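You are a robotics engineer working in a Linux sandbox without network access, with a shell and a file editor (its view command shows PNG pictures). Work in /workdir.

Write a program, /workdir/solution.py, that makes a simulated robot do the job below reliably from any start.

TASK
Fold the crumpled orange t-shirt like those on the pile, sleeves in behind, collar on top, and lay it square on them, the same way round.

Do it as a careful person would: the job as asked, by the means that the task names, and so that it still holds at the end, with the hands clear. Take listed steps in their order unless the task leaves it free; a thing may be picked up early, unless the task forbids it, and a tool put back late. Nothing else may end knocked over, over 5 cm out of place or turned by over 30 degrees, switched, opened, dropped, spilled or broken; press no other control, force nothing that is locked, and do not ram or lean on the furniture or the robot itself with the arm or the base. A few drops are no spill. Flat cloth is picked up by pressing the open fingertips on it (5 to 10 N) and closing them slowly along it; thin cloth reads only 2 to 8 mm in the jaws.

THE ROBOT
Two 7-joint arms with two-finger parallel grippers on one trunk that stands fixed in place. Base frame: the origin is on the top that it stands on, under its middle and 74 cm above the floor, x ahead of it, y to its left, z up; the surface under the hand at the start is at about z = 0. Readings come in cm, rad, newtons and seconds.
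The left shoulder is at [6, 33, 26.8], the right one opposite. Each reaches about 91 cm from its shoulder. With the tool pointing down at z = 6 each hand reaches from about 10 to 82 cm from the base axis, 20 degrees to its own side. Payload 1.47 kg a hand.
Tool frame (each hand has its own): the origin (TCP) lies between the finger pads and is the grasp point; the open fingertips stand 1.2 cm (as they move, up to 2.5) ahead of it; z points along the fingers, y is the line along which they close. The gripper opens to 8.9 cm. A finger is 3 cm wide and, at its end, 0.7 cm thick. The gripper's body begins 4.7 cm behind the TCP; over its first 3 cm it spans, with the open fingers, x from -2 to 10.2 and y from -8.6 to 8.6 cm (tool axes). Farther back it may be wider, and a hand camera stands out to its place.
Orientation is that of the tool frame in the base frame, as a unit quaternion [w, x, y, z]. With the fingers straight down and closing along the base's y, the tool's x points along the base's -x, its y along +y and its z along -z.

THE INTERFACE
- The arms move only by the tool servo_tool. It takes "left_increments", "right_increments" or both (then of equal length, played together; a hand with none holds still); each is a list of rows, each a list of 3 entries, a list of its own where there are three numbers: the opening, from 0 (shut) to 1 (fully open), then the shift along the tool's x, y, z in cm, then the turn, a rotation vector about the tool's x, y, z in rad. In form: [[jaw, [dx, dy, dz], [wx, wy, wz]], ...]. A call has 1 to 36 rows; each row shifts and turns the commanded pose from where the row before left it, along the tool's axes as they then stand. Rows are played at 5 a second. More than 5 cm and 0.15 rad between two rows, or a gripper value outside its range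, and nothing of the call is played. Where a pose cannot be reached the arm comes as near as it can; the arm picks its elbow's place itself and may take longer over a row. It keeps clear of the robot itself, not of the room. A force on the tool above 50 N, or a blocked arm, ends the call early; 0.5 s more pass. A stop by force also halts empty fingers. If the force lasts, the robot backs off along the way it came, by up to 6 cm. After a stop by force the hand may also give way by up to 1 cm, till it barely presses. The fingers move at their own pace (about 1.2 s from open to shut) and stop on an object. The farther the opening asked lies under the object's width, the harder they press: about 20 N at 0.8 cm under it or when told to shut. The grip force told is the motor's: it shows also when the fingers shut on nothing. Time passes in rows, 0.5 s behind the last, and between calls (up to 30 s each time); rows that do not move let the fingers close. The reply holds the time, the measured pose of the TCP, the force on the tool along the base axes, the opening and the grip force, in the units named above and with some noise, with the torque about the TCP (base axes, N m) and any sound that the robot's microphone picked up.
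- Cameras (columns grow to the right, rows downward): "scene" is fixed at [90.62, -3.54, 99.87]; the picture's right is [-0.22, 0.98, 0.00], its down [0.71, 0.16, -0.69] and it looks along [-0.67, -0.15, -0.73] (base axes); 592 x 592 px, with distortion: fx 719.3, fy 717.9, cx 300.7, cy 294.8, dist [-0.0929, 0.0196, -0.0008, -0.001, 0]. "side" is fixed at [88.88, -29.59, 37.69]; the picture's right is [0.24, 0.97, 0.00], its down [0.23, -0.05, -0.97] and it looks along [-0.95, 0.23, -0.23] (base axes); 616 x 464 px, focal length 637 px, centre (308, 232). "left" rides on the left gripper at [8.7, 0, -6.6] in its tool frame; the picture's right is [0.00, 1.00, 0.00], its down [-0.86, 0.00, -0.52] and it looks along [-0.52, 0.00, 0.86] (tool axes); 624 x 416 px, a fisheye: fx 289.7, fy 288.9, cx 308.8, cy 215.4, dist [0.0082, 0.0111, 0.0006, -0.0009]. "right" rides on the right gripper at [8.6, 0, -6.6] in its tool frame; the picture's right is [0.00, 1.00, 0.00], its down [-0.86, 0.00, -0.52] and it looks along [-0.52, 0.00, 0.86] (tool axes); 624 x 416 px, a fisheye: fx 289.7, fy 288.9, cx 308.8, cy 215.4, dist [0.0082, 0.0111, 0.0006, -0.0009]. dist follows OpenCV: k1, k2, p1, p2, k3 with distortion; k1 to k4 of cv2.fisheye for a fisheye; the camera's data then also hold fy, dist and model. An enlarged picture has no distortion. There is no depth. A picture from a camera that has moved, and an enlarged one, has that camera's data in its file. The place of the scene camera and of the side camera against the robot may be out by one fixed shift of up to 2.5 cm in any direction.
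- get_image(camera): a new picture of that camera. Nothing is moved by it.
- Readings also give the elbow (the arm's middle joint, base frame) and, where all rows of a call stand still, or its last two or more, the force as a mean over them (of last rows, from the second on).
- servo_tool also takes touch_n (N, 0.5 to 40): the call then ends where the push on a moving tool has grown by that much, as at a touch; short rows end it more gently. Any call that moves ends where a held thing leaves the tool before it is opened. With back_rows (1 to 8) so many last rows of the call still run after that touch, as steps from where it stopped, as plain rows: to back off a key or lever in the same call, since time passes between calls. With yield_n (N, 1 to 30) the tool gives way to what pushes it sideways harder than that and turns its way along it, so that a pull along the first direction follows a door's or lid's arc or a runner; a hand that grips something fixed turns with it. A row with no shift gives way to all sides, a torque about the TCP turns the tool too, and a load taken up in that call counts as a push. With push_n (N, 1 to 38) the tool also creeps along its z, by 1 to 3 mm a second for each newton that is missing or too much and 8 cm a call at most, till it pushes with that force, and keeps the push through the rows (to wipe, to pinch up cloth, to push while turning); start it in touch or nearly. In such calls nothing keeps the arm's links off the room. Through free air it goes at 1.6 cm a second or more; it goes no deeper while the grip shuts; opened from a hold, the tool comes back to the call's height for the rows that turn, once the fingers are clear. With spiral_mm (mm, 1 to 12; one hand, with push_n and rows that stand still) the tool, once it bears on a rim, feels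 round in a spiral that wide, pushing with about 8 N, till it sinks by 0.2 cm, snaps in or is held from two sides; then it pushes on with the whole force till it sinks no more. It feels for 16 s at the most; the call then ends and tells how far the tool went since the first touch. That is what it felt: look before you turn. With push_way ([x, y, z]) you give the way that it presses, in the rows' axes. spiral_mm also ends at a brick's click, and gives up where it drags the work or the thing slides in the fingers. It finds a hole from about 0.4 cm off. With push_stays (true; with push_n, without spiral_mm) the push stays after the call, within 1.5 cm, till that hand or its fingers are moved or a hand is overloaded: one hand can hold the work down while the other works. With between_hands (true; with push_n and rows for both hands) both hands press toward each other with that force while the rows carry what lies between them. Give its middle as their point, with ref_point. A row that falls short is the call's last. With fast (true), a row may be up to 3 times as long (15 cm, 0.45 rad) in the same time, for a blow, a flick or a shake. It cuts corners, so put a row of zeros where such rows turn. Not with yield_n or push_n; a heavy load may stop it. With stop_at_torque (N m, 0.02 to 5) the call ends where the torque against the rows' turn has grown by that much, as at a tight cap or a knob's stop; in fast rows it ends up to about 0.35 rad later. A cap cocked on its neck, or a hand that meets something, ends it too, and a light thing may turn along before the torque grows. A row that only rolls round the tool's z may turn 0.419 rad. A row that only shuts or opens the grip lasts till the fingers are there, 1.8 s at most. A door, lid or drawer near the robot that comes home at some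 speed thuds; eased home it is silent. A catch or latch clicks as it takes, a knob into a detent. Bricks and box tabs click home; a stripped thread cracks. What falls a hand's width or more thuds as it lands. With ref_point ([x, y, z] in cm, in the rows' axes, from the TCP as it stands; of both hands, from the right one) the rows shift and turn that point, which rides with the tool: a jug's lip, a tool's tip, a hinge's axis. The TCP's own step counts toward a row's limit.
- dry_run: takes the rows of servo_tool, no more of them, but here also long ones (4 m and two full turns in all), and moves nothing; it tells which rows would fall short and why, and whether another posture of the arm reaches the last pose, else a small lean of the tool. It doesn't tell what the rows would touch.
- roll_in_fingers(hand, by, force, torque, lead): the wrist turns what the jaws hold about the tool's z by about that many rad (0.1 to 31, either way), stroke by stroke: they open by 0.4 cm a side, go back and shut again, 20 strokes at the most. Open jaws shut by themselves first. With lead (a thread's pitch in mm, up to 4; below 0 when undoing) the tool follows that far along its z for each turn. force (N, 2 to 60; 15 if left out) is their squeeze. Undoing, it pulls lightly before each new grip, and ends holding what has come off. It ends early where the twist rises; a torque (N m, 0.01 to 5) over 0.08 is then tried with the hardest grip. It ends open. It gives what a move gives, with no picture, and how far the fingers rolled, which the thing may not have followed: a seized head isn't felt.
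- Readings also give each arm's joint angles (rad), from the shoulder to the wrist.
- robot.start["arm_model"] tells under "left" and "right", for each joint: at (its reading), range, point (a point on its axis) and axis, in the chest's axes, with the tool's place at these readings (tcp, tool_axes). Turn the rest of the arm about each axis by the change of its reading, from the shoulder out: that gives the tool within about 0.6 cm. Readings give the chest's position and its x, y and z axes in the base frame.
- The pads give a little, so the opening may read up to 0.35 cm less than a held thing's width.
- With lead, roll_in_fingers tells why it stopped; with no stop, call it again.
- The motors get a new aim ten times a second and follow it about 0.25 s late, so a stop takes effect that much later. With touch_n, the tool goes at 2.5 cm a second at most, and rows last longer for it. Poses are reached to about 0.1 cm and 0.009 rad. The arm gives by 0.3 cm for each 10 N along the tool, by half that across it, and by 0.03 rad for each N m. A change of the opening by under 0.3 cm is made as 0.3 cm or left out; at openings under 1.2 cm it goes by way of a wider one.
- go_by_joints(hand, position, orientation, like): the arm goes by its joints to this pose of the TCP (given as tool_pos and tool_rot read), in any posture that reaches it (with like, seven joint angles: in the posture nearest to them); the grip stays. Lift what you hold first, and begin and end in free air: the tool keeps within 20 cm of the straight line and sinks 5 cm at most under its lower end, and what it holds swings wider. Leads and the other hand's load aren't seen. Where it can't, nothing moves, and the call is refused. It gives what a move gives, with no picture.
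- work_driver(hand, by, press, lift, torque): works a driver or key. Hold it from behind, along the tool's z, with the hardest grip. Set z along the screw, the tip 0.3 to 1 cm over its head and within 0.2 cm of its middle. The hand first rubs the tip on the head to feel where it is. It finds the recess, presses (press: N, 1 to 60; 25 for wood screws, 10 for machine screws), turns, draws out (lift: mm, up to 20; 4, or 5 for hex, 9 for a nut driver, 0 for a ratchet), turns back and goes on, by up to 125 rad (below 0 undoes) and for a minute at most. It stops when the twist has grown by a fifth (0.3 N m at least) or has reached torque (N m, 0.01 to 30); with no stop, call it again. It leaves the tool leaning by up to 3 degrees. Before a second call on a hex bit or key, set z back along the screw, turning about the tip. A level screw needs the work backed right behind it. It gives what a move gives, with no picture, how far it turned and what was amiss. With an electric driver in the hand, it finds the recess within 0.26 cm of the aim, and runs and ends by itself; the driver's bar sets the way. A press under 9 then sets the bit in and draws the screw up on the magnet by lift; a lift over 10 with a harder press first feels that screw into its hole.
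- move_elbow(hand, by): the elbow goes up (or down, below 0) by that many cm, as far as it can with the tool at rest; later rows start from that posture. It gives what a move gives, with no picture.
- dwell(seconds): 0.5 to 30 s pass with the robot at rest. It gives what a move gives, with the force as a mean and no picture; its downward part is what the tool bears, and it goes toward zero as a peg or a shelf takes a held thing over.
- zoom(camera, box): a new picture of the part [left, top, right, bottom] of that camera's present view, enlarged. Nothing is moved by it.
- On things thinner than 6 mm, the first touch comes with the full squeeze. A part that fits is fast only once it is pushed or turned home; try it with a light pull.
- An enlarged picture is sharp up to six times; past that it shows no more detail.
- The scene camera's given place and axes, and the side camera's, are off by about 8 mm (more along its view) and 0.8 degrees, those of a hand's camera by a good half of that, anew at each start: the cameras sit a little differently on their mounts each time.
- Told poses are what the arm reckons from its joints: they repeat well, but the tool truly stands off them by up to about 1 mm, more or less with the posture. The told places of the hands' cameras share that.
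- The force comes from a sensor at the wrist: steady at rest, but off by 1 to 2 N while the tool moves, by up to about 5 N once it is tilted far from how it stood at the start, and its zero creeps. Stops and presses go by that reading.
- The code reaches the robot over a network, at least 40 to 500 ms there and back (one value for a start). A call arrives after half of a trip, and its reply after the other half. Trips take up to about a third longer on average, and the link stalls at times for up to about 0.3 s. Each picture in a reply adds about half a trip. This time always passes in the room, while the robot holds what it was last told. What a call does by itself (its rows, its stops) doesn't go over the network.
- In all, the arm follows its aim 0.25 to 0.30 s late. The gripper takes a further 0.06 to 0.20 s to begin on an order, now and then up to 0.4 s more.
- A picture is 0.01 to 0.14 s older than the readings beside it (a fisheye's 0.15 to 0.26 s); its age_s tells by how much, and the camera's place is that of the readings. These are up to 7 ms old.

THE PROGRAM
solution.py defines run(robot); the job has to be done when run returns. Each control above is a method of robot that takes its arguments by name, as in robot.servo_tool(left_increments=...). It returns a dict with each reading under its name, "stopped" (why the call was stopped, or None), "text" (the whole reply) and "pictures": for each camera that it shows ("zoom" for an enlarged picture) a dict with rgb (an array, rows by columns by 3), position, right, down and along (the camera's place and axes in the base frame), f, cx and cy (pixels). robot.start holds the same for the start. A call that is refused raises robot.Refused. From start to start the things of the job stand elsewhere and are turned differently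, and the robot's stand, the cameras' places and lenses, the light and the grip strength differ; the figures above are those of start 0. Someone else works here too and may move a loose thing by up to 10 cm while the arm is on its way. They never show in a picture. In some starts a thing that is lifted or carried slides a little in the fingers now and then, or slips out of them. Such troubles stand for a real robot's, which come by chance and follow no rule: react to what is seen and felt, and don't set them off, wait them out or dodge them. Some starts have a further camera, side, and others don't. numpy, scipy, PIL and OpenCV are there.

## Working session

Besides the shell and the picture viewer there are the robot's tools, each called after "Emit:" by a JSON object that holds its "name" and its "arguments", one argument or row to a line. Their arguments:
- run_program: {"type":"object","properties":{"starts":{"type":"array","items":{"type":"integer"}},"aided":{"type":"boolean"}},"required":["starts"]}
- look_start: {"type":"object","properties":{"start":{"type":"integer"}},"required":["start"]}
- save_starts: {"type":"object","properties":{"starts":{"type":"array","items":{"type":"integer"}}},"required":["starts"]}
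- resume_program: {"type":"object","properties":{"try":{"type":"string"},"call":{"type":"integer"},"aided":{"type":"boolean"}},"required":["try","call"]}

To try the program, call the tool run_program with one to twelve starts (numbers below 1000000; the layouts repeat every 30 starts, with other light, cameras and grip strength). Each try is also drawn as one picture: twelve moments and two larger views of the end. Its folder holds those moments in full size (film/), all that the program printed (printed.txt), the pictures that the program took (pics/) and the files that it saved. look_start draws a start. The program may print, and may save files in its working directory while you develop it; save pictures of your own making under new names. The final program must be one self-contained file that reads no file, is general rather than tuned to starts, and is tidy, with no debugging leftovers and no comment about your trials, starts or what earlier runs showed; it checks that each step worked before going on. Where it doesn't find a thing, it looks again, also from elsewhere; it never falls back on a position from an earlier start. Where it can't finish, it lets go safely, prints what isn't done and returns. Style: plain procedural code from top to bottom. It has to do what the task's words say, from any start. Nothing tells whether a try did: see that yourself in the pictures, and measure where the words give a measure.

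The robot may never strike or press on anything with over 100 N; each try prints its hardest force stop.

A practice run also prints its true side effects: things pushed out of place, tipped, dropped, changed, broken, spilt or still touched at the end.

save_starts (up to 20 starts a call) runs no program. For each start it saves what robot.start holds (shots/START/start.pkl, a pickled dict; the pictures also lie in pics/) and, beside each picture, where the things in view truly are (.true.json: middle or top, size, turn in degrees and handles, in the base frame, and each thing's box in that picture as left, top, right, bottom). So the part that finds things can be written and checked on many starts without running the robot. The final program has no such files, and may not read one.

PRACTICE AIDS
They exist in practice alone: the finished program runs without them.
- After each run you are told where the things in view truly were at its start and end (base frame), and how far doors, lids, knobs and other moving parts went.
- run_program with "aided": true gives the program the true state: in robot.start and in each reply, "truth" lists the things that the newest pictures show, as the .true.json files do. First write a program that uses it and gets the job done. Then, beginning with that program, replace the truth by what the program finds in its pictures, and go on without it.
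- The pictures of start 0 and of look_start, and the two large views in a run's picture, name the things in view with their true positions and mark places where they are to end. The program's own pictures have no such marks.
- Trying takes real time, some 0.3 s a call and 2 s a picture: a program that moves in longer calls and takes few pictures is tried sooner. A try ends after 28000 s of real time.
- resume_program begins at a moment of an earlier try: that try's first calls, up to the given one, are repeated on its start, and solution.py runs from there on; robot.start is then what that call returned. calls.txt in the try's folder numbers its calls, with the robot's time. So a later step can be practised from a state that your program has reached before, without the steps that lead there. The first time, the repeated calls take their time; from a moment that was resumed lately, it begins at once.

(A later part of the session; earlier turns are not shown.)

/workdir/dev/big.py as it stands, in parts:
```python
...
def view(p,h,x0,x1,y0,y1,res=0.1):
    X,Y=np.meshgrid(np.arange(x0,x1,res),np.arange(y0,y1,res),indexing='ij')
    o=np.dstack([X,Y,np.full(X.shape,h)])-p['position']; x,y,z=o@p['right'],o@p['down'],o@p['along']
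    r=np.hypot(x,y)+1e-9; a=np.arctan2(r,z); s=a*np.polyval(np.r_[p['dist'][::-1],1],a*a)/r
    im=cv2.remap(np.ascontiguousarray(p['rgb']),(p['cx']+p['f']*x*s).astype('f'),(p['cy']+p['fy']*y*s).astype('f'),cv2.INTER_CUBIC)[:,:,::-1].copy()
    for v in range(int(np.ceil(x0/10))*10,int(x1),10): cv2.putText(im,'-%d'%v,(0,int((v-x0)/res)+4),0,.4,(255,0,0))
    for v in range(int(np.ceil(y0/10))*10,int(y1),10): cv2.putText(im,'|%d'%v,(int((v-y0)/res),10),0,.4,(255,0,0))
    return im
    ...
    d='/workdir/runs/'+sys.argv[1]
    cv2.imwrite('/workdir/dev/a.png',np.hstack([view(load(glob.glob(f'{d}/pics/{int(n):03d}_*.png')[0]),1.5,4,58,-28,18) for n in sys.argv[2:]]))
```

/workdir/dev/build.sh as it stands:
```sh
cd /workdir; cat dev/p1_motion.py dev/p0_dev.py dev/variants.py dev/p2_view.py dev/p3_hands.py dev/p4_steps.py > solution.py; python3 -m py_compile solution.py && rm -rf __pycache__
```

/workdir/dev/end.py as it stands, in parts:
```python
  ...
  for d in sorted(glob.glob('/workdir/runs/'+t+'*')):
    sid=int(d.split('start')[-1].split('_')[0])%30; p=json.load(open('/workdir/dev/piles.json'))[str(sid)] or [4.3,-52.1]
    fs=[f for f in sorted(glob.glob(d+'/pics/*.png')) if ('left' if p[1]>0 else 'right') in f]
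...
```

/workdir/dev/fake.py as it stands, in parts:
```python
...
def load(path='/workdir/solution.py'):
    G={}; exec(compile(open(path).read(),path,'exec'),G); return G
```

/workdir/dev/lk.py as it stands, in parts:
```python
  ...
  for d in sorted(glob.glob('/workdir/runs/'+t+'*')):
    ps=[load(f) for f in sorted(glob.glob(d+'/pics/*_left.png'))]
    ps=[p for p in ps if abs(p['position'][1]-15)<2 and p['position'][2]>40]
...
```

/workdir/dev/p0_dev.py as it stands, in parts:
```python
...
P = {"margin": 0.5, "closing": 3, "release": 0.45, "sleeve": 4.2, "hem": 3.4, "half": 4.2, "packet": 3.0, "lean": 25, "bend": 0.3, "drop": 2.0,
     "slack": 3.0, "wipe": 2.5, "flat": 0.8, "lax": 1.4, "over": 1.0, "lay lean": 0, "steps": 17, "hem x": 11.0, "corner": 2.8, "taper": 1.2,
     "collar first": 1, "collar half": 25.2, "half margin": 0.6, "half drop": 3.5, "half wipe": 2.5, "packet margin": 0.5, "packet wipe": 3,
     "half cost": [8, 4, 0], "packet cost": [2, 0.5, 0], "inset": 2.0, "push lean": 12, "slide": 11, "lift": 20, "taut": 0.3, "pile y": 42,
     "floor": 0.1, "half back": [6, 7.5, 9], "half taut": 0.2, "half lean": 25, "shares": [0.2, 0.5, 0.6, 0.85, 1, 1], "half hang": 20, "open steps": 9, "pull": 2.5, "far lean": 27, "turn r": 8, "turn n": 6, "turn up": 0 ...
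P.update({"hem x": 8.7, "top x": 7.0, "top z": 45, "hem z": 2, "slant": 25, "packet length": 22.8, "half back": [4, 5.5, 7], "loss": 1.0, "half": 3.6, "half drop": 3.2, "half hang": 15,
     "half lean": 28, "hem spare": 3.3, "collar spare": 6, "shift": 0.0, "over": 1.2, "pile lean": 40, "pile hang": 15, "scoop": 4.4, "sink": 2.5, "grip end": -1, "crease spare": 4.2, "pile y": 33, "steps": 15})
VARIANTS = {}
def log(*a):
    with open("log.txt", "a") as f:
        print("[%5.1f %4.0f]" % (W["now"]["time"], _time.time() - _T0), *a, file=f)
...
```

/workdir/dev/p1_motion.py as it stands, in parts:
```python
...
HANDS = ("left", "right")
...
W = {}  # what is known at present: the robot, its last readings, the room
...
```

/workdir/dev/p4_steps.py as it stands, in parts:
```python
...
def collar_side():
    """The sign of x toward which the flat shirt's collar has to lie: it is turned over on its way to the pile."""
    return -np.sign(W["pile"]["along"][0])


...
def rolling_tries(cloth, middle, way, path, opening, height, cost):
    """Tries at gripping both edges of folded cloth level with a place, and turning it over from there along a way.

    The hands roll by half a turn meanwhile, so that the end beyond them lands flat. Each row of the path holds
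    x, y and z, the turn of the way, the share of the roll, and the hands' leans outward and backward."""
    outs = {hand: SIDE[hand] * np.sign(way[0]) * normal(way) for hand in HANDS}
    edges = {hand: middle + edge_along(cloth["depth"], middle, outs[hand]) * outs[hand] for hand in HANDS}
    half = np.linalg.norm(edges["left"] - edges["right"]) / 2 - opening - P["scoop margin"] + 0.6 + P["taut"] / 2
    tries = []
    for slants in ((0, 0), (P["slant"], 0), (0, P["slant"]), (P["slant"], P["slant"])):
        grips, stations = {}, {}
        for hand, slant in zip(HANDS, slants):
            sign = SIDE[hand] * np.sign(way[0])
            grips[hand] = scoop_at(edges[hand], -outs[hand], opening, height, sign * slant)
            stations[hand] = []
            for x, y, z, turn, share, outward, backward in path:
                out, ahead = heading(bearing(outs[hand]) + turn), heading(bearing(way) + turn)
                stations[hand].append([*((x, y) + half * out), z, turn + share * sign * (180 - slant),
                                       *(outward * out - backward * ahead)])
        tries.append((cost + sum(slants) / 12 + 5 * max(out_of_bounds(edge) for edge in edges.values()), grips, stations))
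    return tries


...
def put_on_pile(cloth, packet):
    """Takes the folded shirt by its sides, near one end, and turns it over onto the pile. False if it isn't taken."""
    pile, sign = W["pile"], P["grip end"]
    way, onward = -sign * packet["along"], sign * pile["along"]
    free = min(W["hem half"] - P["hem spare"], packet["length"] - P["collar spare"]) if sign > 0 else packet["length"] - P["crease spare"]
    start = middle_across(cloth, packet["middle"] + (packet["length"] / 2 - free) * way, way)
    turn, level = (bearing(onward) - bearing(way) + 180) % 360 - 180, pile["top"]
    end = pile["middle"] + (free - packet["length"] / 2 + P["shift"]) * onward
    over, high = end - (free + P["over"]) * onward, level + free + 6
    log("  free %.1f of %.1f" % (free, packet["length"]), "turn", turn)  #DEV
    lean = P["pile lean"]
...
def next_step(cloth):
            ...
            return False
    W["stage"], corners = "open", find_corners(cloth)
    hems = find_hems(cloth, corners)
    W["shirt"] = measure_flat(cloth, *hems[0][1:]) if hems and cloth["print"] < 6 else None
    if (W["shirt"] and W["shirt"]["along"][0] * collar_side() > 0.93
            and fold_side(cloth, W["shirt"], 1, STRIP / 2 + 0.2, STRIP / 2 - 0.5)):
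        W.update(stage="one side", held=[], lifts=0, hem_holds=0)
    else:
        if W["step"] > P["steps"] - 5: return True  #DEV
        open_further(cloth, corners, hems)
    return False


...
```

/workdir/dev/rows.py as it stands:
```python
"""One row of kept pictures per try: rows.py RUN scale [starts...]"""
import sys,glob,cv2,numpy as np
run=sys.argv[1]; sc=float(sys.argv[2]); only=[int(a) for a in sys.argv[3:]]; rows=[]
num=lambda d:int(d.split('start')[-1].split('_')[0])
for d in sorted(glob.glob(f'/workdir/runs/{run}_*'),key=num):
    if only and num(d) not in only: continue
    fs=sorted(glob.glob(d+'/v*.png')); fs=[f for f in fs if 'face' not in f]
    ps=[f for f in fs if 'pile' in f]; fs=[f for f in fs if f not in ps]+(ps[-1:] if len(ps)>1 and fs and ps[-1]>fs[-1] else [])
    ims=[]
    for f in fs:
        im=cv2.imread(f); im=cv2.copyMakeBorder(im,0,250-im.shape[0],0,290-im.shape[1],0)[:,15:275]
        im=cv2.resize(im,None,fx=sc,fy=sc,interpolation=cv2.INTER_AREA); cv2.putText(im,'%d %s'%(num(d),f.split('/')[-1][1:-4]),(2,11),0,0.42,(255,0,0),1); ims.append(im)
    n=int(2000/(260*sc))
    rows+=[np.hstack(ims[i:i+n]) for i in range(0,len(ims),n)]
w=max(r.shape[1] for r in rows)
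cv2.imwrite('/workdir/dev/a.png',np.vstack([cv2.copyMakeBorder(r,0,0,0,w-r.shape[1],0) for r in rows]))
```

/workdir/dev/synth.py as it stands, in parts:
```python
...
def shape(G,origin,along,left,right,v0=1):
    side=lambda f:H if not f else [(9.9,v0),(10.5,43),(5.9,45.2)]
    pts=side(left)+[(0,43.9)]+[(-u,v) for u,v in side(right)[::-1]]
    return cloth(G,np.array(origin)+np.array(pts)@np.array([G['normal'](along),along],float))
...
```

```bash
cd /workdir; python3 - <<'EOF'
s=open('dev/p4_steps.py').read()
s=s.replace('''    for slants in ((0, 0), (P["slant"], 0), (0, P["slant"]), (P["slant"], P["slant"])):
''','''    for slants, upright in (((0, 0), 0), ((0, 0), 0.35), ((1, 0), 0), ((0, 1), 0), ((1, 1), 0), ((1, 1), 0.35)):
''').replace('''        for hand, slant in zip(HANDS, slants):
            sign''','''        for hand, slant in zip(HANDS, P["slant"] * np.array(slants)):
            sign''').replace('''*(outward * out - backward * ahead)])''','''*((1 - upright) * outward * out - backward * ahead)])''').replace('''        tries.append((cost + sum(slants) / 12 + 5 *''','''        tries.append((cost + 2 * sum(slants) + 5 * upright + 5 *''').replace('''pile, sign = W["pile"], P["grip end"]''','''pile, sign = W["pile"], P["grip end"] or collar_side()''')
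open('dev/p4_steps.py','w').write(s)
s=open('dev/p0_dev.py').read()
s=s.replace('"grip end": -1,','"grip end": 0,')
open('dev/p0_dev.py','w').write(s)
EOF
sh dev/build.sh; (python3 dev/synth.py prt A42 B53 > /tmp/o1 2>&1 &  python3 dev/synth.py rt A32 B58 B63 > /tmp/o2 2>&1; wait); cat /tmp/o1 /tmp/o2 | grep -v "first fold" | cut -c1-150
```

```text
A42 (np.float64(-45.0), np.float64(30.5))
  hem [5.7 0. ] along [1. 0.]
None
        plan ['left', 'right'] room -9.5 cost 25.1 it0 bend 0.0 Lreach -9.5@4 Ljoints 0.7@12 Rjoints 1.9@12 Rwalls -0.1@6 tilts [0, 0]
        plan ['left', 'right'] room 2.7 cost 4.1 it3 bend 16.8  tilts [0, 0]
        plan ['left', 'right'] room -2.6 cost 13.4 it1 bend 2.2 Ljoints -2.6@2 Rwalls 2.1@6 tilts [3, 0]
        plan ['left', 'right'] room -9.5 cost 27.1 it0 bend 0.0 Lreach -9.5@4 Ljoints 0.7@12 Rjoints 1.8@12 Rwalls 0.1@6 tilts [0, 0]
        rolls [np.float64(-161.0), np.float64(180.0)] [array([26., -8.]), array([ 15., -26.])]
   place-2 True open cpu 6.4 sim 27.1 miss 0.4 q6 0.29 q3 2.0
        plan ['left', 'right'] room 2.9 cost 0.3 it1 bend 0.1  tilts [0, 0]
        rolls [np.float64(-180.0), np.float64(180.0)] [array([15., 40.]), array([ 17., -36.])]
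   place2 True open cpu 1.5 sim 26.5 miss 0.0 q6 0.28 q3 2.3
      OP hem 2
        plan ['left', 'right'] room 2.3 cost 3.3 it4 bend 9.5  tilts [10, 15]
        plan ['left', 'right'] room -0.1 cost 9.3 it3 bend 14.7 Ljoints 1.7@2 Lmast 0.2@2 Lwalls 0.8@4 Rjoints 2.2@2 Rself 0.3@2 Rmast -0.1@2 Rwalls 0
        plan on 2.4 it2 bend 2.2 
   relay None open cpu 7.1 sim 23.0 miss 0.0 q6 0.68 q3 0.9
      OP hem 2
        plan ['left', 'right'] room 2.7 cost 0.6 it1 bend 0.4  tilts [0, 0]
        plan on 2.5 it1 bend 1.1 
   T None open cpu 1.1 sim 20.8 miss 0.0 q6 0.47 q3 0.6
      OP hem 2
        plan ['left', 'right'] room 2.7 cost 0.6 it1 bend 0.4  tilts [0, 0]
        plan on 2.5 it1 bend 1.1 
        plan on 3.0 it1 bend 0.5 
        plan on 2.5 it0 bend 0.0 
      OP turn about
   turn None open cpu 1.9 sim 25.8 miss 0.0 q6 0.47 q3 1.2
      OP hem 1
        plan ['left', 'right'] room 2.5 cost 1.0 it2 bend 0.3  tilts [0, 0]
        plan on 2.6 it2 bend 1.4 
   repick None open cpu 1.4 sim 24.2 miss 0.0 q6 0.41 q3 2.0
      OP hem 2
        plan ['left', 'right'] room 2.3 cost 3.3 it4 bend 9.5  tilts [10, 15]
        plan ['left', 'right'] room -0.1 cost 9.3 it3 bend 14.7 Ljoints 1.7@2 Lmast 0.2@2 Lwalls 0.8@4 Rjoints 2.2@2 Rself 0.3@2 Rmast -0.1@2 Rwalls 0
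        plan on 2.4 it2 bend 2.2 
        plan on 2.8 it5 bend 7.8 
        plan on 2.9 it4 bend 5.0 
      OP turn about
   turn None open cpu 9.0 sim 28.2 miss 0.0 q6 0.55 q3 1.7
      OP hem 1
        plan ['left', 'right'] room 2.9 cost 0.7 it3 bend 4.0  tilts [2, 0]
        plan on 2.3 it2 bend 3.2 
   repick None open cpu 2.0 sim 24.8 miss 0.1 q6 0.46 q3 1.9
B53 (np.float64(-45.0), np.float64(22.45))
  hem [52.  -3.1] along [-1.  0.]
[ 28.7 -33. ]
        plan ['left', 'right'] room 2.8 cost 1.1 it3 bend 4.8  tilts [3, 1]
        rolls [np.float64(-182.0), np.float64(177.0)] [array([18., 36.]), array([ 20., -23.])]
   place-2 True open cpu 1.8 sim 26.3 miss 0.0 q6 0.28 q3 1.4
        plan ['left', 'right'] room 2.9 cost 1.3 it4 bend 8.0  tilts [2, 7]
        rolls [np.float64(-184.0), np.float64(172.0)] [array([19., 36.]), array([ 19., -20.])]
   place2 True open cpu 2.1 sim 26.9 miss 0.0 q6 0.28 q3 1.4
      OP hem 2
        plan ['left', 'right'] room -0.8 cost 7.6 it0 bend 0.0 Ljoints 1.9@8 Lwalls -0.8@2 Rwalls -0.7@2 tilts [0, 0]
        plan ['left', 'right'] room 2.0 cost 5.2 it7 bend 19.6 Lwalls 2.0@2 Rwalls 2.0@2 tilts [36, 36]
        plan ['left', 'right'] room -0.4 cost 10.2 it2 bend 9.0 Lreach 1.5@1 Lwalls -0.4@2 Rjoints 0.9@3 Rwalls -0.4@2 = 1.9@8 tilts [20, 20]
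        plan on 2.9 it3 bend 1.3 
   relay None open cpu 11.8 sim 23.0 miss 0.0 q6 0.24 q3 0.6
      OP hem 2
        plan ['left', 'right'] room 0.2 cost 5.5 it0 bend 0.0 Ljoints 2.0@8 Lwalls 0.2@2 Lthings 1.1@3 Rwalls 0.2@2 tilts [0, 0]
        plan ['left', 'right'] room 0.4 cost 6.2 it0 bend 0.0 Ljoints 2.1@8 Lwalls 0.4@2 Lthings 1.0@2 Rwalls 0.4@2 tilts [5, 5]
        plan ['left', 'right'] room -1.0 cost 10.6 it2 bend 5.7 Ljoints 1.9@3 Lwalls -1.0@2 Lthings 0.7@2 Rjoints 1.2@3 Rwalls -0.2@2 tilts [11, 16]
        plan on 2.5 it1 bend 1.2 
   T None open cpu 13.2 sim 22.4 miss 0.0 q6 0.37 q3 0.4
      OP hem 2
        plan ['left', 'right'] room 0.2 cost 5.5 it0 bend 0.0 Ljoints 1.9@8 Lwalls 0.2@2 Lthings 1.1@3 Rwalls 0.2@2 tilts [0, 0]
        plan ['left', 'right'] room 0.4 cost 6.2 it0 bend 0.0 Ljoints 2.0@8 Lwalls 0.4@2 Lthings 1.0@2 Rwalls 0.4@2 tilts [5, 5]
        plan ['left', 'right'] room -0.9 cost 10.5 it2 bend 6.2 Ljoints 1.8@3 Lwalls -0.9@2 Lthings 0.7@2 Rjoints 1.1@3 Rwalls -0.2@2 tilts [11, 16]
        plan on 2.3 it1 bend 1.2 
        plan on 2.9 it1 bend 0.0 
        plan on 3.7 it0 bend 0.0 
      OP turn about
   turn None open cpu 11.5 sim 27.0 miss 0.0 q6 0.39 q3 1.0
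      OP hem 1
        plan ['left', 'right'] room 2.7 cost 0.7 it1 bend 0.8  tilts [5, 0]
        plan on 2.5 it1 bend 0.3 
        plan release 1.2 it0 bend 0.0 Lwalls 1.2@0 Rwalls 1.4@0
   repick None open cpu 1.3 sim 23.4 miss 0.0 q6 0.28 q3 1.8
      OP hem 2
        plan ['left', 'right'] room -0.8 cost 7.6 it0 bend 0.0 Ljoints 1.9@8 Lwalls -0.8@2 Rwalls -0.7@2 tilts [0, 0]
        plan ['left', 'right'] room 2.0 cost 5.2 it6 bend 18.9 Lwalls 2.0@2 Rwalls 2.0@2 tilts [35, 36]
        plan ['left', 'right'] room -0.8 cost 10.7 it2 bend 7.9 Lreach 1.8@1 Ljoints 0.4@8 Lwalls -0.8@2 Rjoints 0.9@3 Rwalls -0.4@2 tilts [19, 20]
        plan on 2.9 it3 bend 1.4 
        plan on 2.9 it1 bend 0.0 
        plan on 3.8 it0 bend 0.0 
      OP turn about
   turn None open cpu 10.9 sim 27.6 miss 0.0 q6 0.23 q3 0.8
      OP hem 1
        plan ['left', 'right'] room 2.7 cost 0.7 it1 bend 0.6  tilts [5, 0]
        plan on 2.6 it1 bend 0.4 
        plan release 1.2 it0 bend 0.0 Lwalls 1.2@1 Rwalls 1.4@0
   repick None open cpu 1.3 sim 23.6 miss 0.0 q6 0.31 q3 1.8
A32 (np.float64(-45.0), np.float64(20.5))
  hem [ 5.7 -1.3] along [ 1.   -0.08]
      OP hem 2
        plan ['left', 'right'] room 2.4 cost 2.8 it4 bend 8.8  tilts [7, 18]
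        plan ['left', 'right'] room 0.2 cost 8.6 it8 bend 16.9 Ljoints 1.2@2 Lself 2.0@2 Lmast 0.5@2 Rself 2.1@2 Rmast 0.2@3 tilts [2, 14]
        plan on 2.6 it2 bend 1.5 
   relay None open cpu 6.9 sim 22.6 miss 0.0 q6 0.60 q3 0.9
      OP hem 2
        plan ['left', 'right'] room 2.5 cost 1.3 it2 bend 1.8  tilts [0, 0]
        plan on 2.7 it2 bend 1.0 
   T None open cpu 1.4 sim 25.0 miss 0.0 q6 0.44 q3 1.1
      OP hem 2
        plan ['left', 'right'] room 2.5 cost 1.3 it2 bend 1.8  tilts [0, 0]
        plan on 2.7 it2 bend 1.0 
        plan on -32.4 it0 bend 0.0 Ljoints -32.4@3 Lmast 0.9@4 = -0.5@3
        plan on 2.9 it1 bend 0.1 
      OP turn about
   turn None open cpu 2.2 sim 28.8 miss 0.0 q6 0.44 q3 1.3
      OP hem 1
        plan ['left', 'right'] room 2.9 cost 0.3 it2 bend 0.8  tilts [0, 0]
        plan on 2.7 it2 bend 0.7 
   repick None open cpu 1.7 sim 22.4 miss 0.0 q6 0.44 q3 0.9
      OP hem 2
        plan ['left', 'right'] room 2.4 cost 2.8 it4 bend 8.8  tilts [6, 18]
        plan ['left', 'right'] room 0.2 cost 8.5 it7 bend 13.5 Ljoints 1.2@2 Lself 2.0@2 Lmast 0.5@2 Lwalls 1.2@2 Rself 1.9@2 Rmast 0.2@3 tilts [2, 15
        plan on 2.6 it2 bend 1.6 
        plan on 2.5 it4 bend 9.3 
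        plan on 2.7 it5 bend 6.3 
      OP turn about
   turn None open cpu 8.3 sim 27.8 miss 0.0 q6 0.59 q3 1.7
      OP hem 1
        plan ['left', 'right'] room 2.5 cost 1.6 it2 bend 5.4  tilts [6, 0]
        plan on 2.3 it2 bend 3.5 
   repick None open cpu 1.7 sim 24.8 miss 0.0 q6 0.61 q3 1.8
B58 (np.float64(-40.5), np.float64(26.2))
  hem [54.8  0. ] along [-1.  0.]
      OP hem 2
        plan ['left', 'right'] room 1.1 cost 3.9 it0 bend 0.0 Lwalls 1.1@1 Rwalls 1.1@2 tilts [0, 0]
        plan ['left', 'right'] room 2.4 cost 2.6 it3 bend 2.2  tilts [11, 16]
        plan on 2.5 it0 bend 0.0 
   relay None open cpu 8.0 sim 28.0 miss 0.0 q6 0.27 q3 0.5
      OP hem 2
        plan ['left', 'right'] room 3.0 cost 0.0 it0 bend 0.0  tilts [0, 0]
        plan on 3.0 it0 bend 0.0 
   T None open cpu 1.2 sim 26.2 miss 0.0 q6 0.36 q3 0.6
      OP hem 2
        plan ['left', 'right'] room 3.0 cost 0.0 it0 bend 0.0  tilts [0, 0]
        plan on 3.0 it0 bend 0.0 
        plan on 2.3 it1 bend 2.0 
        plan on -26.2 it0 bend 0.0 Rjoints -26.2@2 Rself 1.9@4
      OP turn about
   turn None open cpu 1.3 sim 29.6 miss 0.0 q6 0.46 q3 0.7
      OP hem 1
        plan ['left', 'right'] room 2.7 cost 0.6 it1 bend 0.4  tilts [0, 0]
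        plan on 3.0 it0 bend 0.0 
   repick None open cpu 1.3 sim 22.8 miss 0.0 q6 0.36 q3 1.0
      OP hem 2
        plan ['left', 'right'] room 1.1 cost 3.9 it0 bend 0.0 Lwalls 1.1@1 Rwalls 1.1@2 tilts [0, 0]
        plan ['left', 'right'] room 2.3 cost 2.7 it3 bend 2.9  tilts [15, 15]
        plan on 2.5 it0 bend 0.0 
        plan on 3.0 it1 bend 0.4 
        plan on 4.1 it0 bend 0.0 
      OP turn about
   turn None open cpu 8.2 sim 27.4 miss 0.0 q6 0.28 q3 0.7
      OP hem 1
        plan ['left', 'right'] room 2.8 cost 0.6 it1 bend 0.7  tilts [0, 0]
        plan on 3.0 it0 bend 0.0 
   repick None open cpu 1.5 sim 23.0 miss 0.1 q6 0.36 q3 2.0
B63 (np.float64(-45.0), np.float64(21.2))
  hem [59.  -4.3] along [-1.  0.]
      OP hem 2
        plan ['left', 'right'] room 2.1 cost 1.7 it0 bend 0.0 Lwalls 2.1@2 Rwalls 2.1@2 tilts [0, 0]
        plan on 3.1 it0 bend 0.0 
   relay None open cpu 2.7 sim 25.6 miss 0.0 q6 0.53 q3 0.3
      OP hem 2
        plan ['left', 'right'] room 3.1 cost 0.0 it0 bend 0.0  tilts [0, 0]
        plan on 3.1 it0 bend 0.0 
   T None open cpu 1.0 sim 25.6 miss 0.0 q6 0.48 q3 0.3
      OP hem 2
        plan ['left', 'right'] room 3.1 cost 0.0 it0 bend 0.0  tilts [0, 0]
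        plan on 3.1 it0 bend 0.0 
        plan on 3.1 it1 bend 0.8 
        plan on -14.1 it3 bend 7.4 Rjoints -14.1@2 Rself 1.4@4
      OP turn about
   turn None open cpu 2.1 sim 28.8 miss 0.0 q6 0.46 q3 0.6
      OP hem 1
        plan ['left', 'right'] room 2.8 cost 0.6 it3 bend 0.0  tilts [0, 0]
        plan on 3.1 it0 bend 0.0 
   repick None open cpu 2.0 sim 23.4 miss 3.5 q6 0.42 q3 2.0
      OP hem 2
        plan ['left', 'right'] room 2.1 cost 1.7 it0 bend 0.0 Lwalls 2.1@2 Rwalls 2.1@2 tilts [0, 0]
        plan on 3.1 it0 bend 0.0 
        plan on -34.7 it0 bend 0.0 Ljoints -34.7@3 = -1.2@3
        plan on -29.7 it0 bend 0.0 Rjoints -29.7@2
   turn None open cpu 3.2 sim 25.6 miss 0.0 q6 0.53 q3 0.3
NO TURN
```

```bash
cd /workdir; cat > dev/variants.py <<'EOF'
P.update({"force": 1, "keep": 1, "steps": 14})
VARIANTS = {2: {"hem z": 7, "grip end": -1}, 3: {"pile lean": 25}, 7: {"hem z": 7, "scoop": 3.6}, 8: {"grip end": -1, "pile lean": 25},
            13: {"hem z": 7}, 4: {"hem z": 7}, 17: {"pile lean": 25}, 6: {"hem z": 7, "scoop": 3.6}}
EOF
sed -i 's/if W\["step"\] > P\["steps"\] - 5: return True/if W["step"] > P["steps"] - 5: return True/' dev/p4_steps.py; sh dev/build.sh
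```

```text
(no output)
```

Emit:
{"name": "run_program", "arguments": {
  "starts": [0,2,3,7,8,13,15,12,4,17,6,9],
  "aided": true
}}

```text
start 0: the program ran to its end; ended at 472 s after 183 calls; force stops 0; side effects: none; picture: runs/030_start0/film.png
truly, at the start (base frame, cm): orange t-shirt middle [22.5, -9.4, 2.6], its own corners (two of the hem, then the upper outer ends) [[28.0, -7.0, 0.6], [25.4, -11.7, 0.2], [21.5, -6.1, 0.1], [22.9, -24.0, 0.7]], the middle of its top edge [18.6, -13.3, 0.2], 21% lying open; folded orange t-shirt middle [30.7, 32.1, 3.1], turned 91.0 degrees; folded orange t-shirt middle [31.0, 31.7, 1.0], turned 89.0 degrees
truly, at the end (base frame, cm): orange t-shirt middle [30.4, 31.8, 5.4], its own corners (two of the hem, then the upper outer ends) [[19.7, 24.0, 5.9], [22.5, 44.7, 4.6], [27.8, 31.1, 4.8], [31.3, 26.7, 4.6]], the middle of its top edge [20.4, 32.0, 7.3], 29% lying open

start 2: the program ran to its end; ended at 299 s after 138 calls; force stops 0; side effects: none; picture: runs/030_start2/film.png
truly, at the start (base frame, cm): orange t-shirt middle [29.8, -11.2, 2.6], its own corners (two of the hem, then the upper outer ends) [[35.6, -10.0, 0.6], [32.2, -14.1, 0.2], [29.5, -7.8, 0.1], [27.2, -25.6, 0.7]], the middle of its top edge [25.1, -14.3, 0.2], 20% lying open; folded orange t-shirt middle [30.7, 32.1, 3.1], turned 91.0 degrees; folded orange t-shirt middle [31.0, 31.7, 1.0], turned 89.0 degrees
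truly, at the end (base frame, cm): orange t-shirt middle [23.7, 6.4, 1.6], its own corners (two of the hem, then the upper outer ends) [[29.7, -10.4, 0.2], [22.6, -21.1, 0.4], [36.6, 6.3, 0.2], [27.1, 18.8, 0.1]], the middle of its top edge [24.1, 24.4, 4.8], 34% lying open

start 3: the program ran to its end; ended at 278 s after 138 calls; force stops 0; side effects: none; picture: runs/030_start3/film.png
truly, at the start (base frame, cm): orange t-shirt middle [26.0, -6.7, 2.6], its own corners (two of the hem, then the upper outer ends) [[31.2, -3.6, 0.6], [29.2, -8.6, 0.2], [24.6, -3.5, 0.1], [28.2, -21.1, 0.7]], the middle of its top edge [22.6, -11.0, 0.2], 20% lying open
truly, at the end (base frame, cm): orange t-shirt middle [31.3, 31.9, 5.7], its own corners (two of the hem, then the upper outer ends) [[20.5, 24.2, 5.7], [20.0, 42.4, 4.8], [28.5, 32.8, 5.8], [34.4, 26.3, 5.3]], the middle of its top edge [24.6, 32.6, 8.4], 27% lying open

start 7: the program ran to its end; ended at 382 s after 169 calls; force stops 0; side effects: none; picture: runs/030_start7/film.png
truly, at the start (base frame, cm): orange t-shirt middle [19.5, -8.8, 2.6], its own corners (two of the hem, then the upper outer ends) [[25.3, -7.3, 0.6], [22.1, -11.6, 0.2], [19.0, -5.4, 0.1], [17.7, -23.3, 0.7]], the middle of its top edge [15.1, -12.1, 0.2], 20% lying open
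truly, at the end (base frame, cm): orange t-shirt middle [35.5, 31.0, 5.0], its own corners (two of the hem, then the upper outer ends) [[26.3, 29.1, 7.0], [31.6, 42.1, 5.6], [53.6, 38.1, -3.8], [36.7, 29.0, 6.1]], the middle of its top edge [36.3, 23.0, 7.0], 34% lying open

start 8: the program ran to its end; ended at 357 s after 139 calls; force stops 0; side effects: none; picture: runs/030_start8/film.png
truly, at the start (base frame, cm): orange t-shirt middle [21.6, -4.4, 2.6], its own corners (two of the hem, then the upper outer ends) [[27.4, -2.7, 0.6], [24.2, -7.1, 0.2], [21.1, -0.9, 0.1], [20.0, -18.9, 0.7]], the middle of its top edge [17.2, -7.7, 0.2], 20% lying open
truly, at the end (base frame, cm): orange t-shirt middle [26.3, -6.2, 1.8], its own corners (two of the hem, then the upper outer ends) [[30.9, -26.5, 1.3], [25.6, -23.2, 0.4], [24.5, 5.6, 1.9], [30.4, -4.5, 0.1]], the middle of its top edge [26.2, 13.8, 1.9], 27% lying open

start 13: the program ran to its end; ended at 290 s after 140 calls; force stops 0; side effects: none; picture: runs/030_start13/film.png
truly, at the start (base frame, cm): orange t-shirt middle [19.2, -3.0, 2.6], its own corners (two of the hem, then the upper outer ends) [[24.8, -0.9, 0.6], [21.9, -5.5, 0.2], [18.3, 0.4, 0.1], [18.6, -17.6, 0.7]], the middle of its top edge [15.0, -6.6, 0.2], 20% lying open; folded orange t-shirt middle [30.7, 42.1, 3.1], turned 91.0 degrees; folded orange t-shirt middle [31.0, 41.7, 1.0], turned 89.0 degrees
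truly, at the end (base frame, cm): orange t-shirt middle [22.9, -3.2, 2.3], its own corners (two of the hem, then the upper outer ends) [[23.2, 21.1, 1.3], [21.7, 19.0, 2.4], [23.9, -11.8, 0.1], [17.8, -15.8, 1.5]], the middle of its top edge [23.1, -22.5, 2.2], 20% lying open

start 15: the program ran to its end; ended at 268 s after 143 calls; force stops 0; side effects: none; picture: runs/030_start15/film.png
truly, at the start (base frame, cm): orange t-shirt middle [18.7, 1.5, 2.6], its own corners (two of the hem, then the upper outer ends) [[23.3, 5.4, 0.6], [22.2, 0.1, 0.2], [16.8, 4.4, 0.1], [23.2, -12.4, 0.7]], the middle of its top edge [16.0, -3.3, 0.2], 20% lying open; folded orange t-shirt middle [30.7, 42.1, 3.1], turned 91.0 degrees; folded orange t-shirt middle [31.0, 41.7, 1.0], turned 89.0 degrees
truly, at the end (base frame, cm): orange t-shirt middle [30.7, 43.9, 5.2], its own corners (two of the hem, then the upper outer ends) [[18.4, 31.2, 2.9], [20.5, 57.4, 0.1], [33.8, 47.0, 5.8], [33.9, 37.1, 6.2]], the middle of its top edge [20.2, 43.7, 6.5], 31% lying open

start 12: the program ran to its end; ended at 484 s after 208 calls; force stops 0; side effects: none; picture: runs/030_start12/film.png
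truly, at the start (base frame, cm): orange t-shirt middle [16.4, -13.2, 2.6], its own corners (two of the hem, then the upper outer ends) [[11.2, -16.2, 0.6], [13.2, -11.3, 0.2], [17.8, -16.4, 0.1], [14.3, 1.2, 0.7]], the middle of its top edge [19.8, -8.9, 0.2], 20% lying open
truly, at the end (base frame, cm): orange t-shirt middle [2.7, -58.3, 5.4], its own corners (two of the hem, then the upper outer ends) [[13.7, -46.7, 1.9], [8.9, -71.0, 0.2], [9.8, -67.6, 5.8], [8.0, -49.2, 5.9]], the middle of its top edge [15.3, -57.0, 4.4], 30% lying open

start 4: the program ran to its end; ended at 417 s after 192 calls; force stops 0; side effects: none; picture: runs/030_start4/film.png
truly, at the start (base frame, cm): orange t-shirt middle [13.3, -12.3, 2.6], its own corners (two of the hem, then the upper outer ends) [[7.3, -12.1, 0.6], [11.7, -9.0, 0.2], [12.8, -15.8, 0.1], [19.2, 1.0, 0.7]], the middle of its top edge [18.5, -10.5, 0.2], 20% lying open; folded orange t-shirt middle [9.3, -52.1, 3.1], turned -89.0 degrees
truly, at the end (base frame, cm): orange t-shirt middle [5.3, -56.5, 5.2], its own corners (two of the hem, then the upper outer ends) [[14.9, -40.2, 0.6], [14.8, -66.1, 0.7], [4.9, -60.5, 4.6], [8.7, -46.5, 5.8]], the middle of its top edge [17.0, -60.1, 4.8], 30% lying open

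start 17: the program ran to its end; ended at 395 s after 191 calls; force stops 0; side effects: none; picture: runs/030_start17/film.png
truly, at the start (base frame, cm): orange t-shirt middle [20.9, -12.8, 2.6], its own corners (two of the hem, then the upper outer ends) [[15.0, -13.9, 0.6], [18.6, -9.9, 0.2], [21.1, -16.3, 0.1], [23.8, 1.5, 0.7]], the middle of its top edge [25.6, -9.9, 0.2], 20% lying open; folded orange t-shirt middle [9.2, -52.1, 3.1], turned -89.0 degrees; folded orange t-shirt middle [8.9, -51.7, 1.0], turned -91.0 degrees
truly, at the end (base frame, cm): orange t-shirt middle [6.2, -56.8, 4.8], its own corners (two of the hem, then the upper outer ends) [[14.8, -41.6, 0.8], [18.5, -67.4, 1.0], [7.3, -61.3, 5.3], [10.6, -55.2, 4.9]], the middle of its top edge [18.4, -55.6, 5.1], 32% lying open

start 6: the program ran to its end; ended at 414 s after 171 calls; force stops 0; side effects: none; picture: runs/030_start6/film.png
truly, at the start (base frame, cm): orange t-shirt middle [23.0, -13.0, 2.6], its own corners (two of the hem, then the upper outer ends) [[17.8, -15.9, 0.6], [19.9, -11.0, 0.2], [24.3, -16.3, 0.1], [21.5, 1.5, 0.7]], the middle of its top edge [26.7, -8.8, 0.2], 20% lying open; folded orange t-shirt middle [14.3, -57.1, 3.1], turned -89.0 degrees; folded orange t-shirt middle [14.0, -56.7, 1.0], turned -91.0 degrees
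truly, at the end (base frame, cm): orange t-shirt middle [11.3, -56.5, 5.2], its own corners (two of the hem, then the upper outer ends) [[21.2, -41.6, 0.3], [23.1, -69.1, 1.4], [11.2, -61.9, 4.6], [12.0, -52.5, 5.3]], the middle of its top edge [22.7, -54.3, 4.6], 31% lying open

start 9: the program ran to its end; ended at 475 s after 208 calls; force stops 0; side effects: none; picture: runs/030_start9/film.png
truly, at the start (base frame, cm): orange t-shirt middle [25.0, -15.3, 2.6], its own corners (two of the hem, then the upper outer ends) [[19.7, -18.3, 0.6], [21.8, -13.3, 0.2], [26.3, -18.6, 0.1], [23.1, -0.9, 0.7]], the middle of its top edge [28.5, -11.1, 0.2], 21% lying open; folded orange t-shirt middle [14.2, -57.1, 3.1], turned -89.0 degrees; folded orange t-shirt middle [13.9, -56.7, 1.0], turned -91.0 degrees
truly, at the end (base frame, cm): orange t-shirt middle [11.0, -57.3, 5.3], its own corners (two of the hem, then the upper outer ends) [[22.4, -44.8, 0.2], [18.5, -71.2, 0.8], [11.6, -61.8, 5.4], [11.9, -53.6, 4.6]], the middle of its top edge [22.2, -56.6, 5.6], 30% lying open
```

```bash
cd /workdir; python3 dev/rows.py 030 0.55 0 2 3 7 8 13; cp dev/a.png dev/b.png;  python3 dev/rows.py 030 0.55 15 12 4 17 6 9; cp dev/a.png dev/c.png; python3 - <<'EOF'
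import re,glob
for d in sorted(glob.glob('/workdir/runs/030*')):
    L=open(d+'/log.txt').read().split('\n'); print(d[-7:],L[-2][:14],[l[l.index('neat?'):] for l in L if 'neat?' in l])
EOF
```

```text
_start0 [472.2 5636]   ['neat? growth [-0.2  4.9] edges [0.8 3.2] mark [0.1 0.8] fill 0.85 rise 2.7 turn 4']
start12 [481.6 4840]   []
start13 [290.0 4742]   []
start15 [267.5 4012]   ['neat? growth [-1.4  4.2] edges [-0.1  3.1] mark [0.8 2.4] fill 0.86 rise 3.7 turn 1']
start17 [395.4 4441]   ['neat? growth [-0.5  4.4] edges [0.4 2.9] mark [1.4 3.3] fill 0.82 rise 3.5 turn 6']
_start2 [299.0 4667]   []
_start3 [278.1 3866]   []
_start4 [416.7 4421]   ['neat? growth [-1.4  3.7] edges [0.3 2.5] mark [1.5 2. ] fill 0.84 rise 4.1 turn 1']
_start6 [413.5 4120]   ['neat? growth [-0.2  4.9] edges [1.7 3.9] mark [1.9 0.3] fill 0.81 rise 3.5 turn 1']
_start7 [382.3 5035]   []
_start8 [357.3 4984]   []
_start9 [474.5 5038]   ['neat? growth [-1.2  3.9] edges [1.3 2.3] mark [2.1 0.7] fill 0.82 rise 3.7 turn 0']
```

View /workdir/dev/b.png

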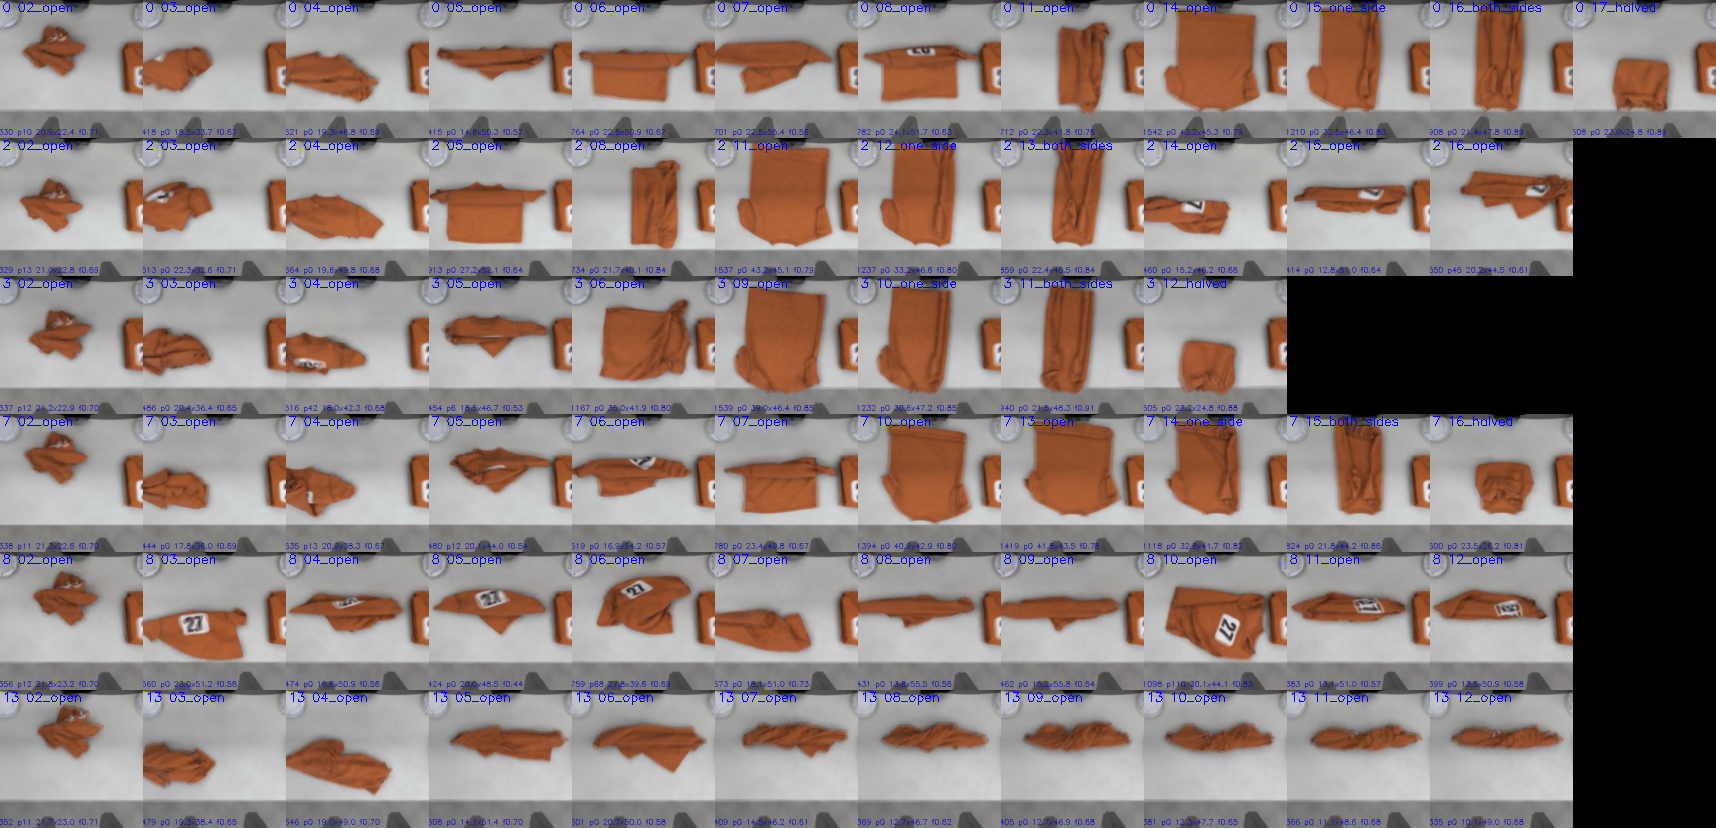

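View /workdir/dev/c.png

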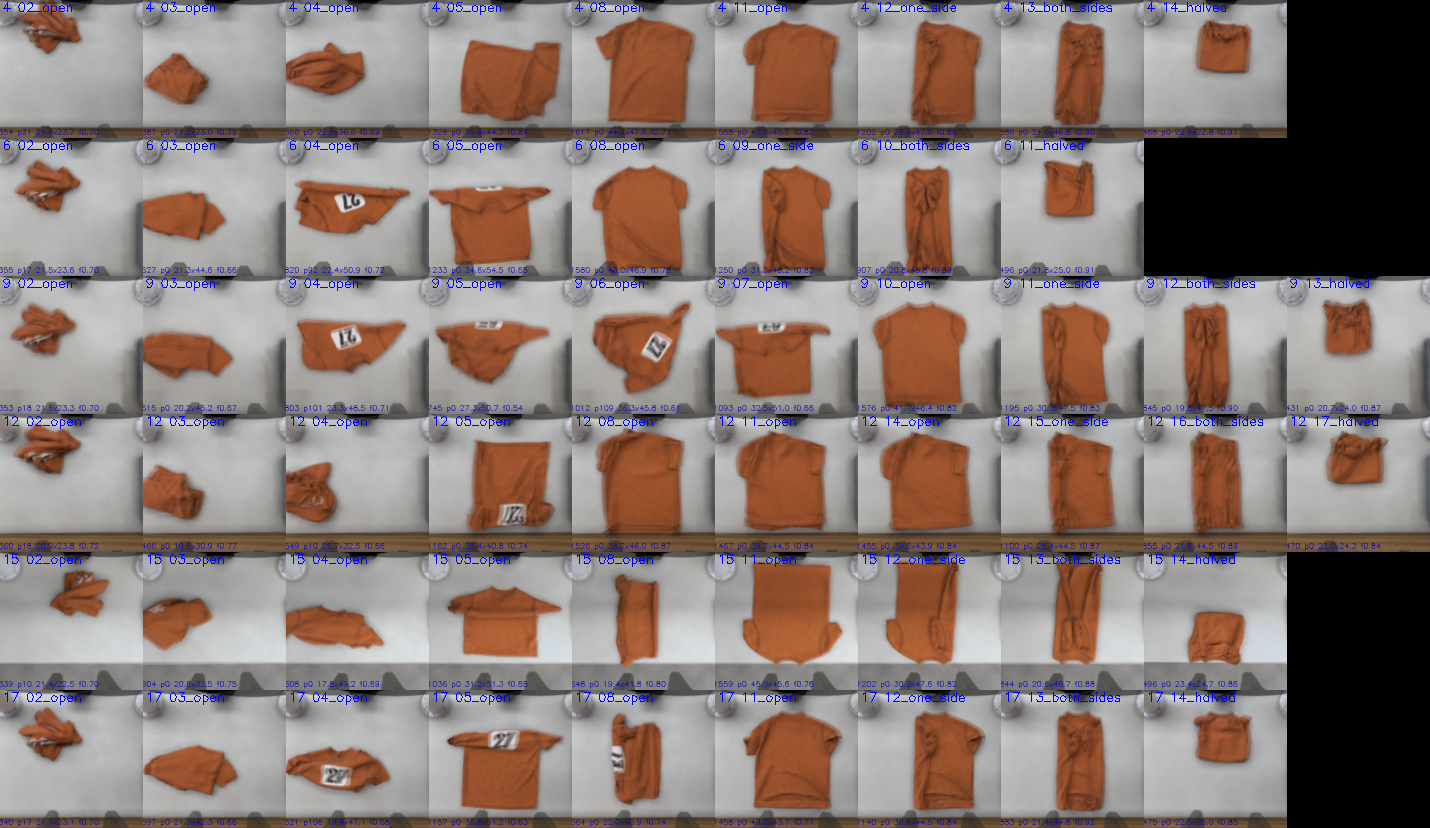

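```bash
cd /workdir; cat dev/big.py | head -30; cat > dev/bk.py <<'EOF'
"""bk.py RUN [starts]: enlarged flat, one side, strip, halved and pile pictures -> dev/a.png"""
import sys,glob,cv2,numpy as np,json,re,os
sys.path.insert(0,'/workdir/dev'); from big import view; from cam import load
rows=[]; S=float(os.environ.get('S',0.16)); FROM=int(os.environ.get('FROM',0))
num=lambda d:int(d.split('start')[-1].split('_')[0])
for d in sorted(glob.glob('/workdir/runs/'+sys.argv[1]+'*'),key=num):
    if sys.argv[2:] and str(num(d)) not in sys.argv[2:]: continue
    L=open(d+'/log.txt').read(); st=re.findall(r'LOOK \d+ (\w+) area',L)
    if 'one_side' not in st: continue
    allp=[(f,load(f)) for f in sorted(glob.glob(d+'/pics/*_left.png')+glob.glob(d+'/pics/*_right.png')) if '/000_' not in f]
    ps=[p for f,p in allp if 'left' in f[-9:] and abs(p['position'][1]-15)<2 and p['position'][2]>50 and abs(p['position'][0]-30)<2][1:]
    k=len(st)-1-st[::-1].index('one_side'); idx=list(range(k-1,min(len(st),k+3)))[FROM:]
    ims=[view(ps[i],1.2,3,59,*((-29,27) if i-k<0 else (-29,20) if i-k<1 else (-20,16)),S) for i in idx]
    if 'on pile' in L:
        pl=re.findall(r"\] pile \{'middle': (\[[^\]]*\])",L.split('on pile')[0]); c=np.array(eval(pl[-1]))
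        last=max(i for i,(f,p) in enumerate(allp) if p is ps[-1])
        after=[p for f,p in allp[last+2:]]
        for p in after[:1]: ims.append(view(p,6,c[0]-28,c[0]+28,c[1]-20,c[1]+20,S))
        if c[1]<0 and after[2:]:
            c=json.load(open('/workdir/dev/piles.json'))[str(num(d)%30)] or [4.3,-55]
            ims.append(view(after[-1],6,c[0]-28,c[0]+28,c[1]-22,c[1]+18,S))
    im=np.hstack([i[:int(56/S)-1] for i in ims]); cv2.putText(im,str(num(d)),(40,40),0,.8,(255,0,0),2); rows.append(im)
w=max(r.shape[1] for r in rows)
cv2.imwrite('/workdir/dev/a.png',np.vstack([np.pad(r,((0,0),(0,w-r.shape[1]),(0,0))) for r in rows]))
EOF
python3 dev/bk.py 030 0 2 3 7 15; cp dev/a.png dev/b.png; python3 dev/bk.py 030 4 6 9 12 17; cp dev/a.png dev/c.png
```

```text
"""big.py TRY n1 n2 ... : enlarged top views of hand pictures (numbers in pics/) -> dev/a.png"""
import sys,glob,cv2,numpy as np
sys.path.insert(0,'/workdir/dev'); from cam import load
def view(p,h,x0,x1,y0,y1,res=0.1):
    X,Y=np.meshgrid(np.arange(x0,x1,res),np.arange(y0,y1,res),indexing='ij')
    o=np.dstack([X,Y,np.full(X.shape,h)])-p['position']; x,y,z=o@p['right'],o@p['down'],o@p['along']
    r=np.hypot(x,y)+1e-9; a=np.arctan2(r,z); s=a*np.polyval(np.r_[p['dist'][::-1],1],a*a)/r
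    im=cv2.remap(np.ascontiguousarray(p['rgb']),(p['cx']+p['f']*x*s).astype('f'),(p['cy']+p['fy']*y*s).astype('f'),cv2.INTER_CUBIC)[:,:,::-1].copy()
    for v in range(int(np.ceil(x0/10))*10,int(x1),10): cv2.putText(im,'-%d'%v,(0,int((v-x0)/res)+4),0,.4,(255,0,0))
    for v in range(int(np.ceil(y0/10))*10,int(y1),10): cv2.putText(im,'|%d'%v,(int((v-y0)/res),10),0,.4,(255,0,0))
    return im
if __name__=='__main__':
    d='/workdir/runs/'+sys.argv[1]
    cv2.imwrite('/workdir/dev/a.png',np.hstack([view(load(glob.glob(f'{d}/pics/{int(n):03d}_*.png')[0]),1.5,4,58,-28,18) for n in sys.argv[2:]]))
```

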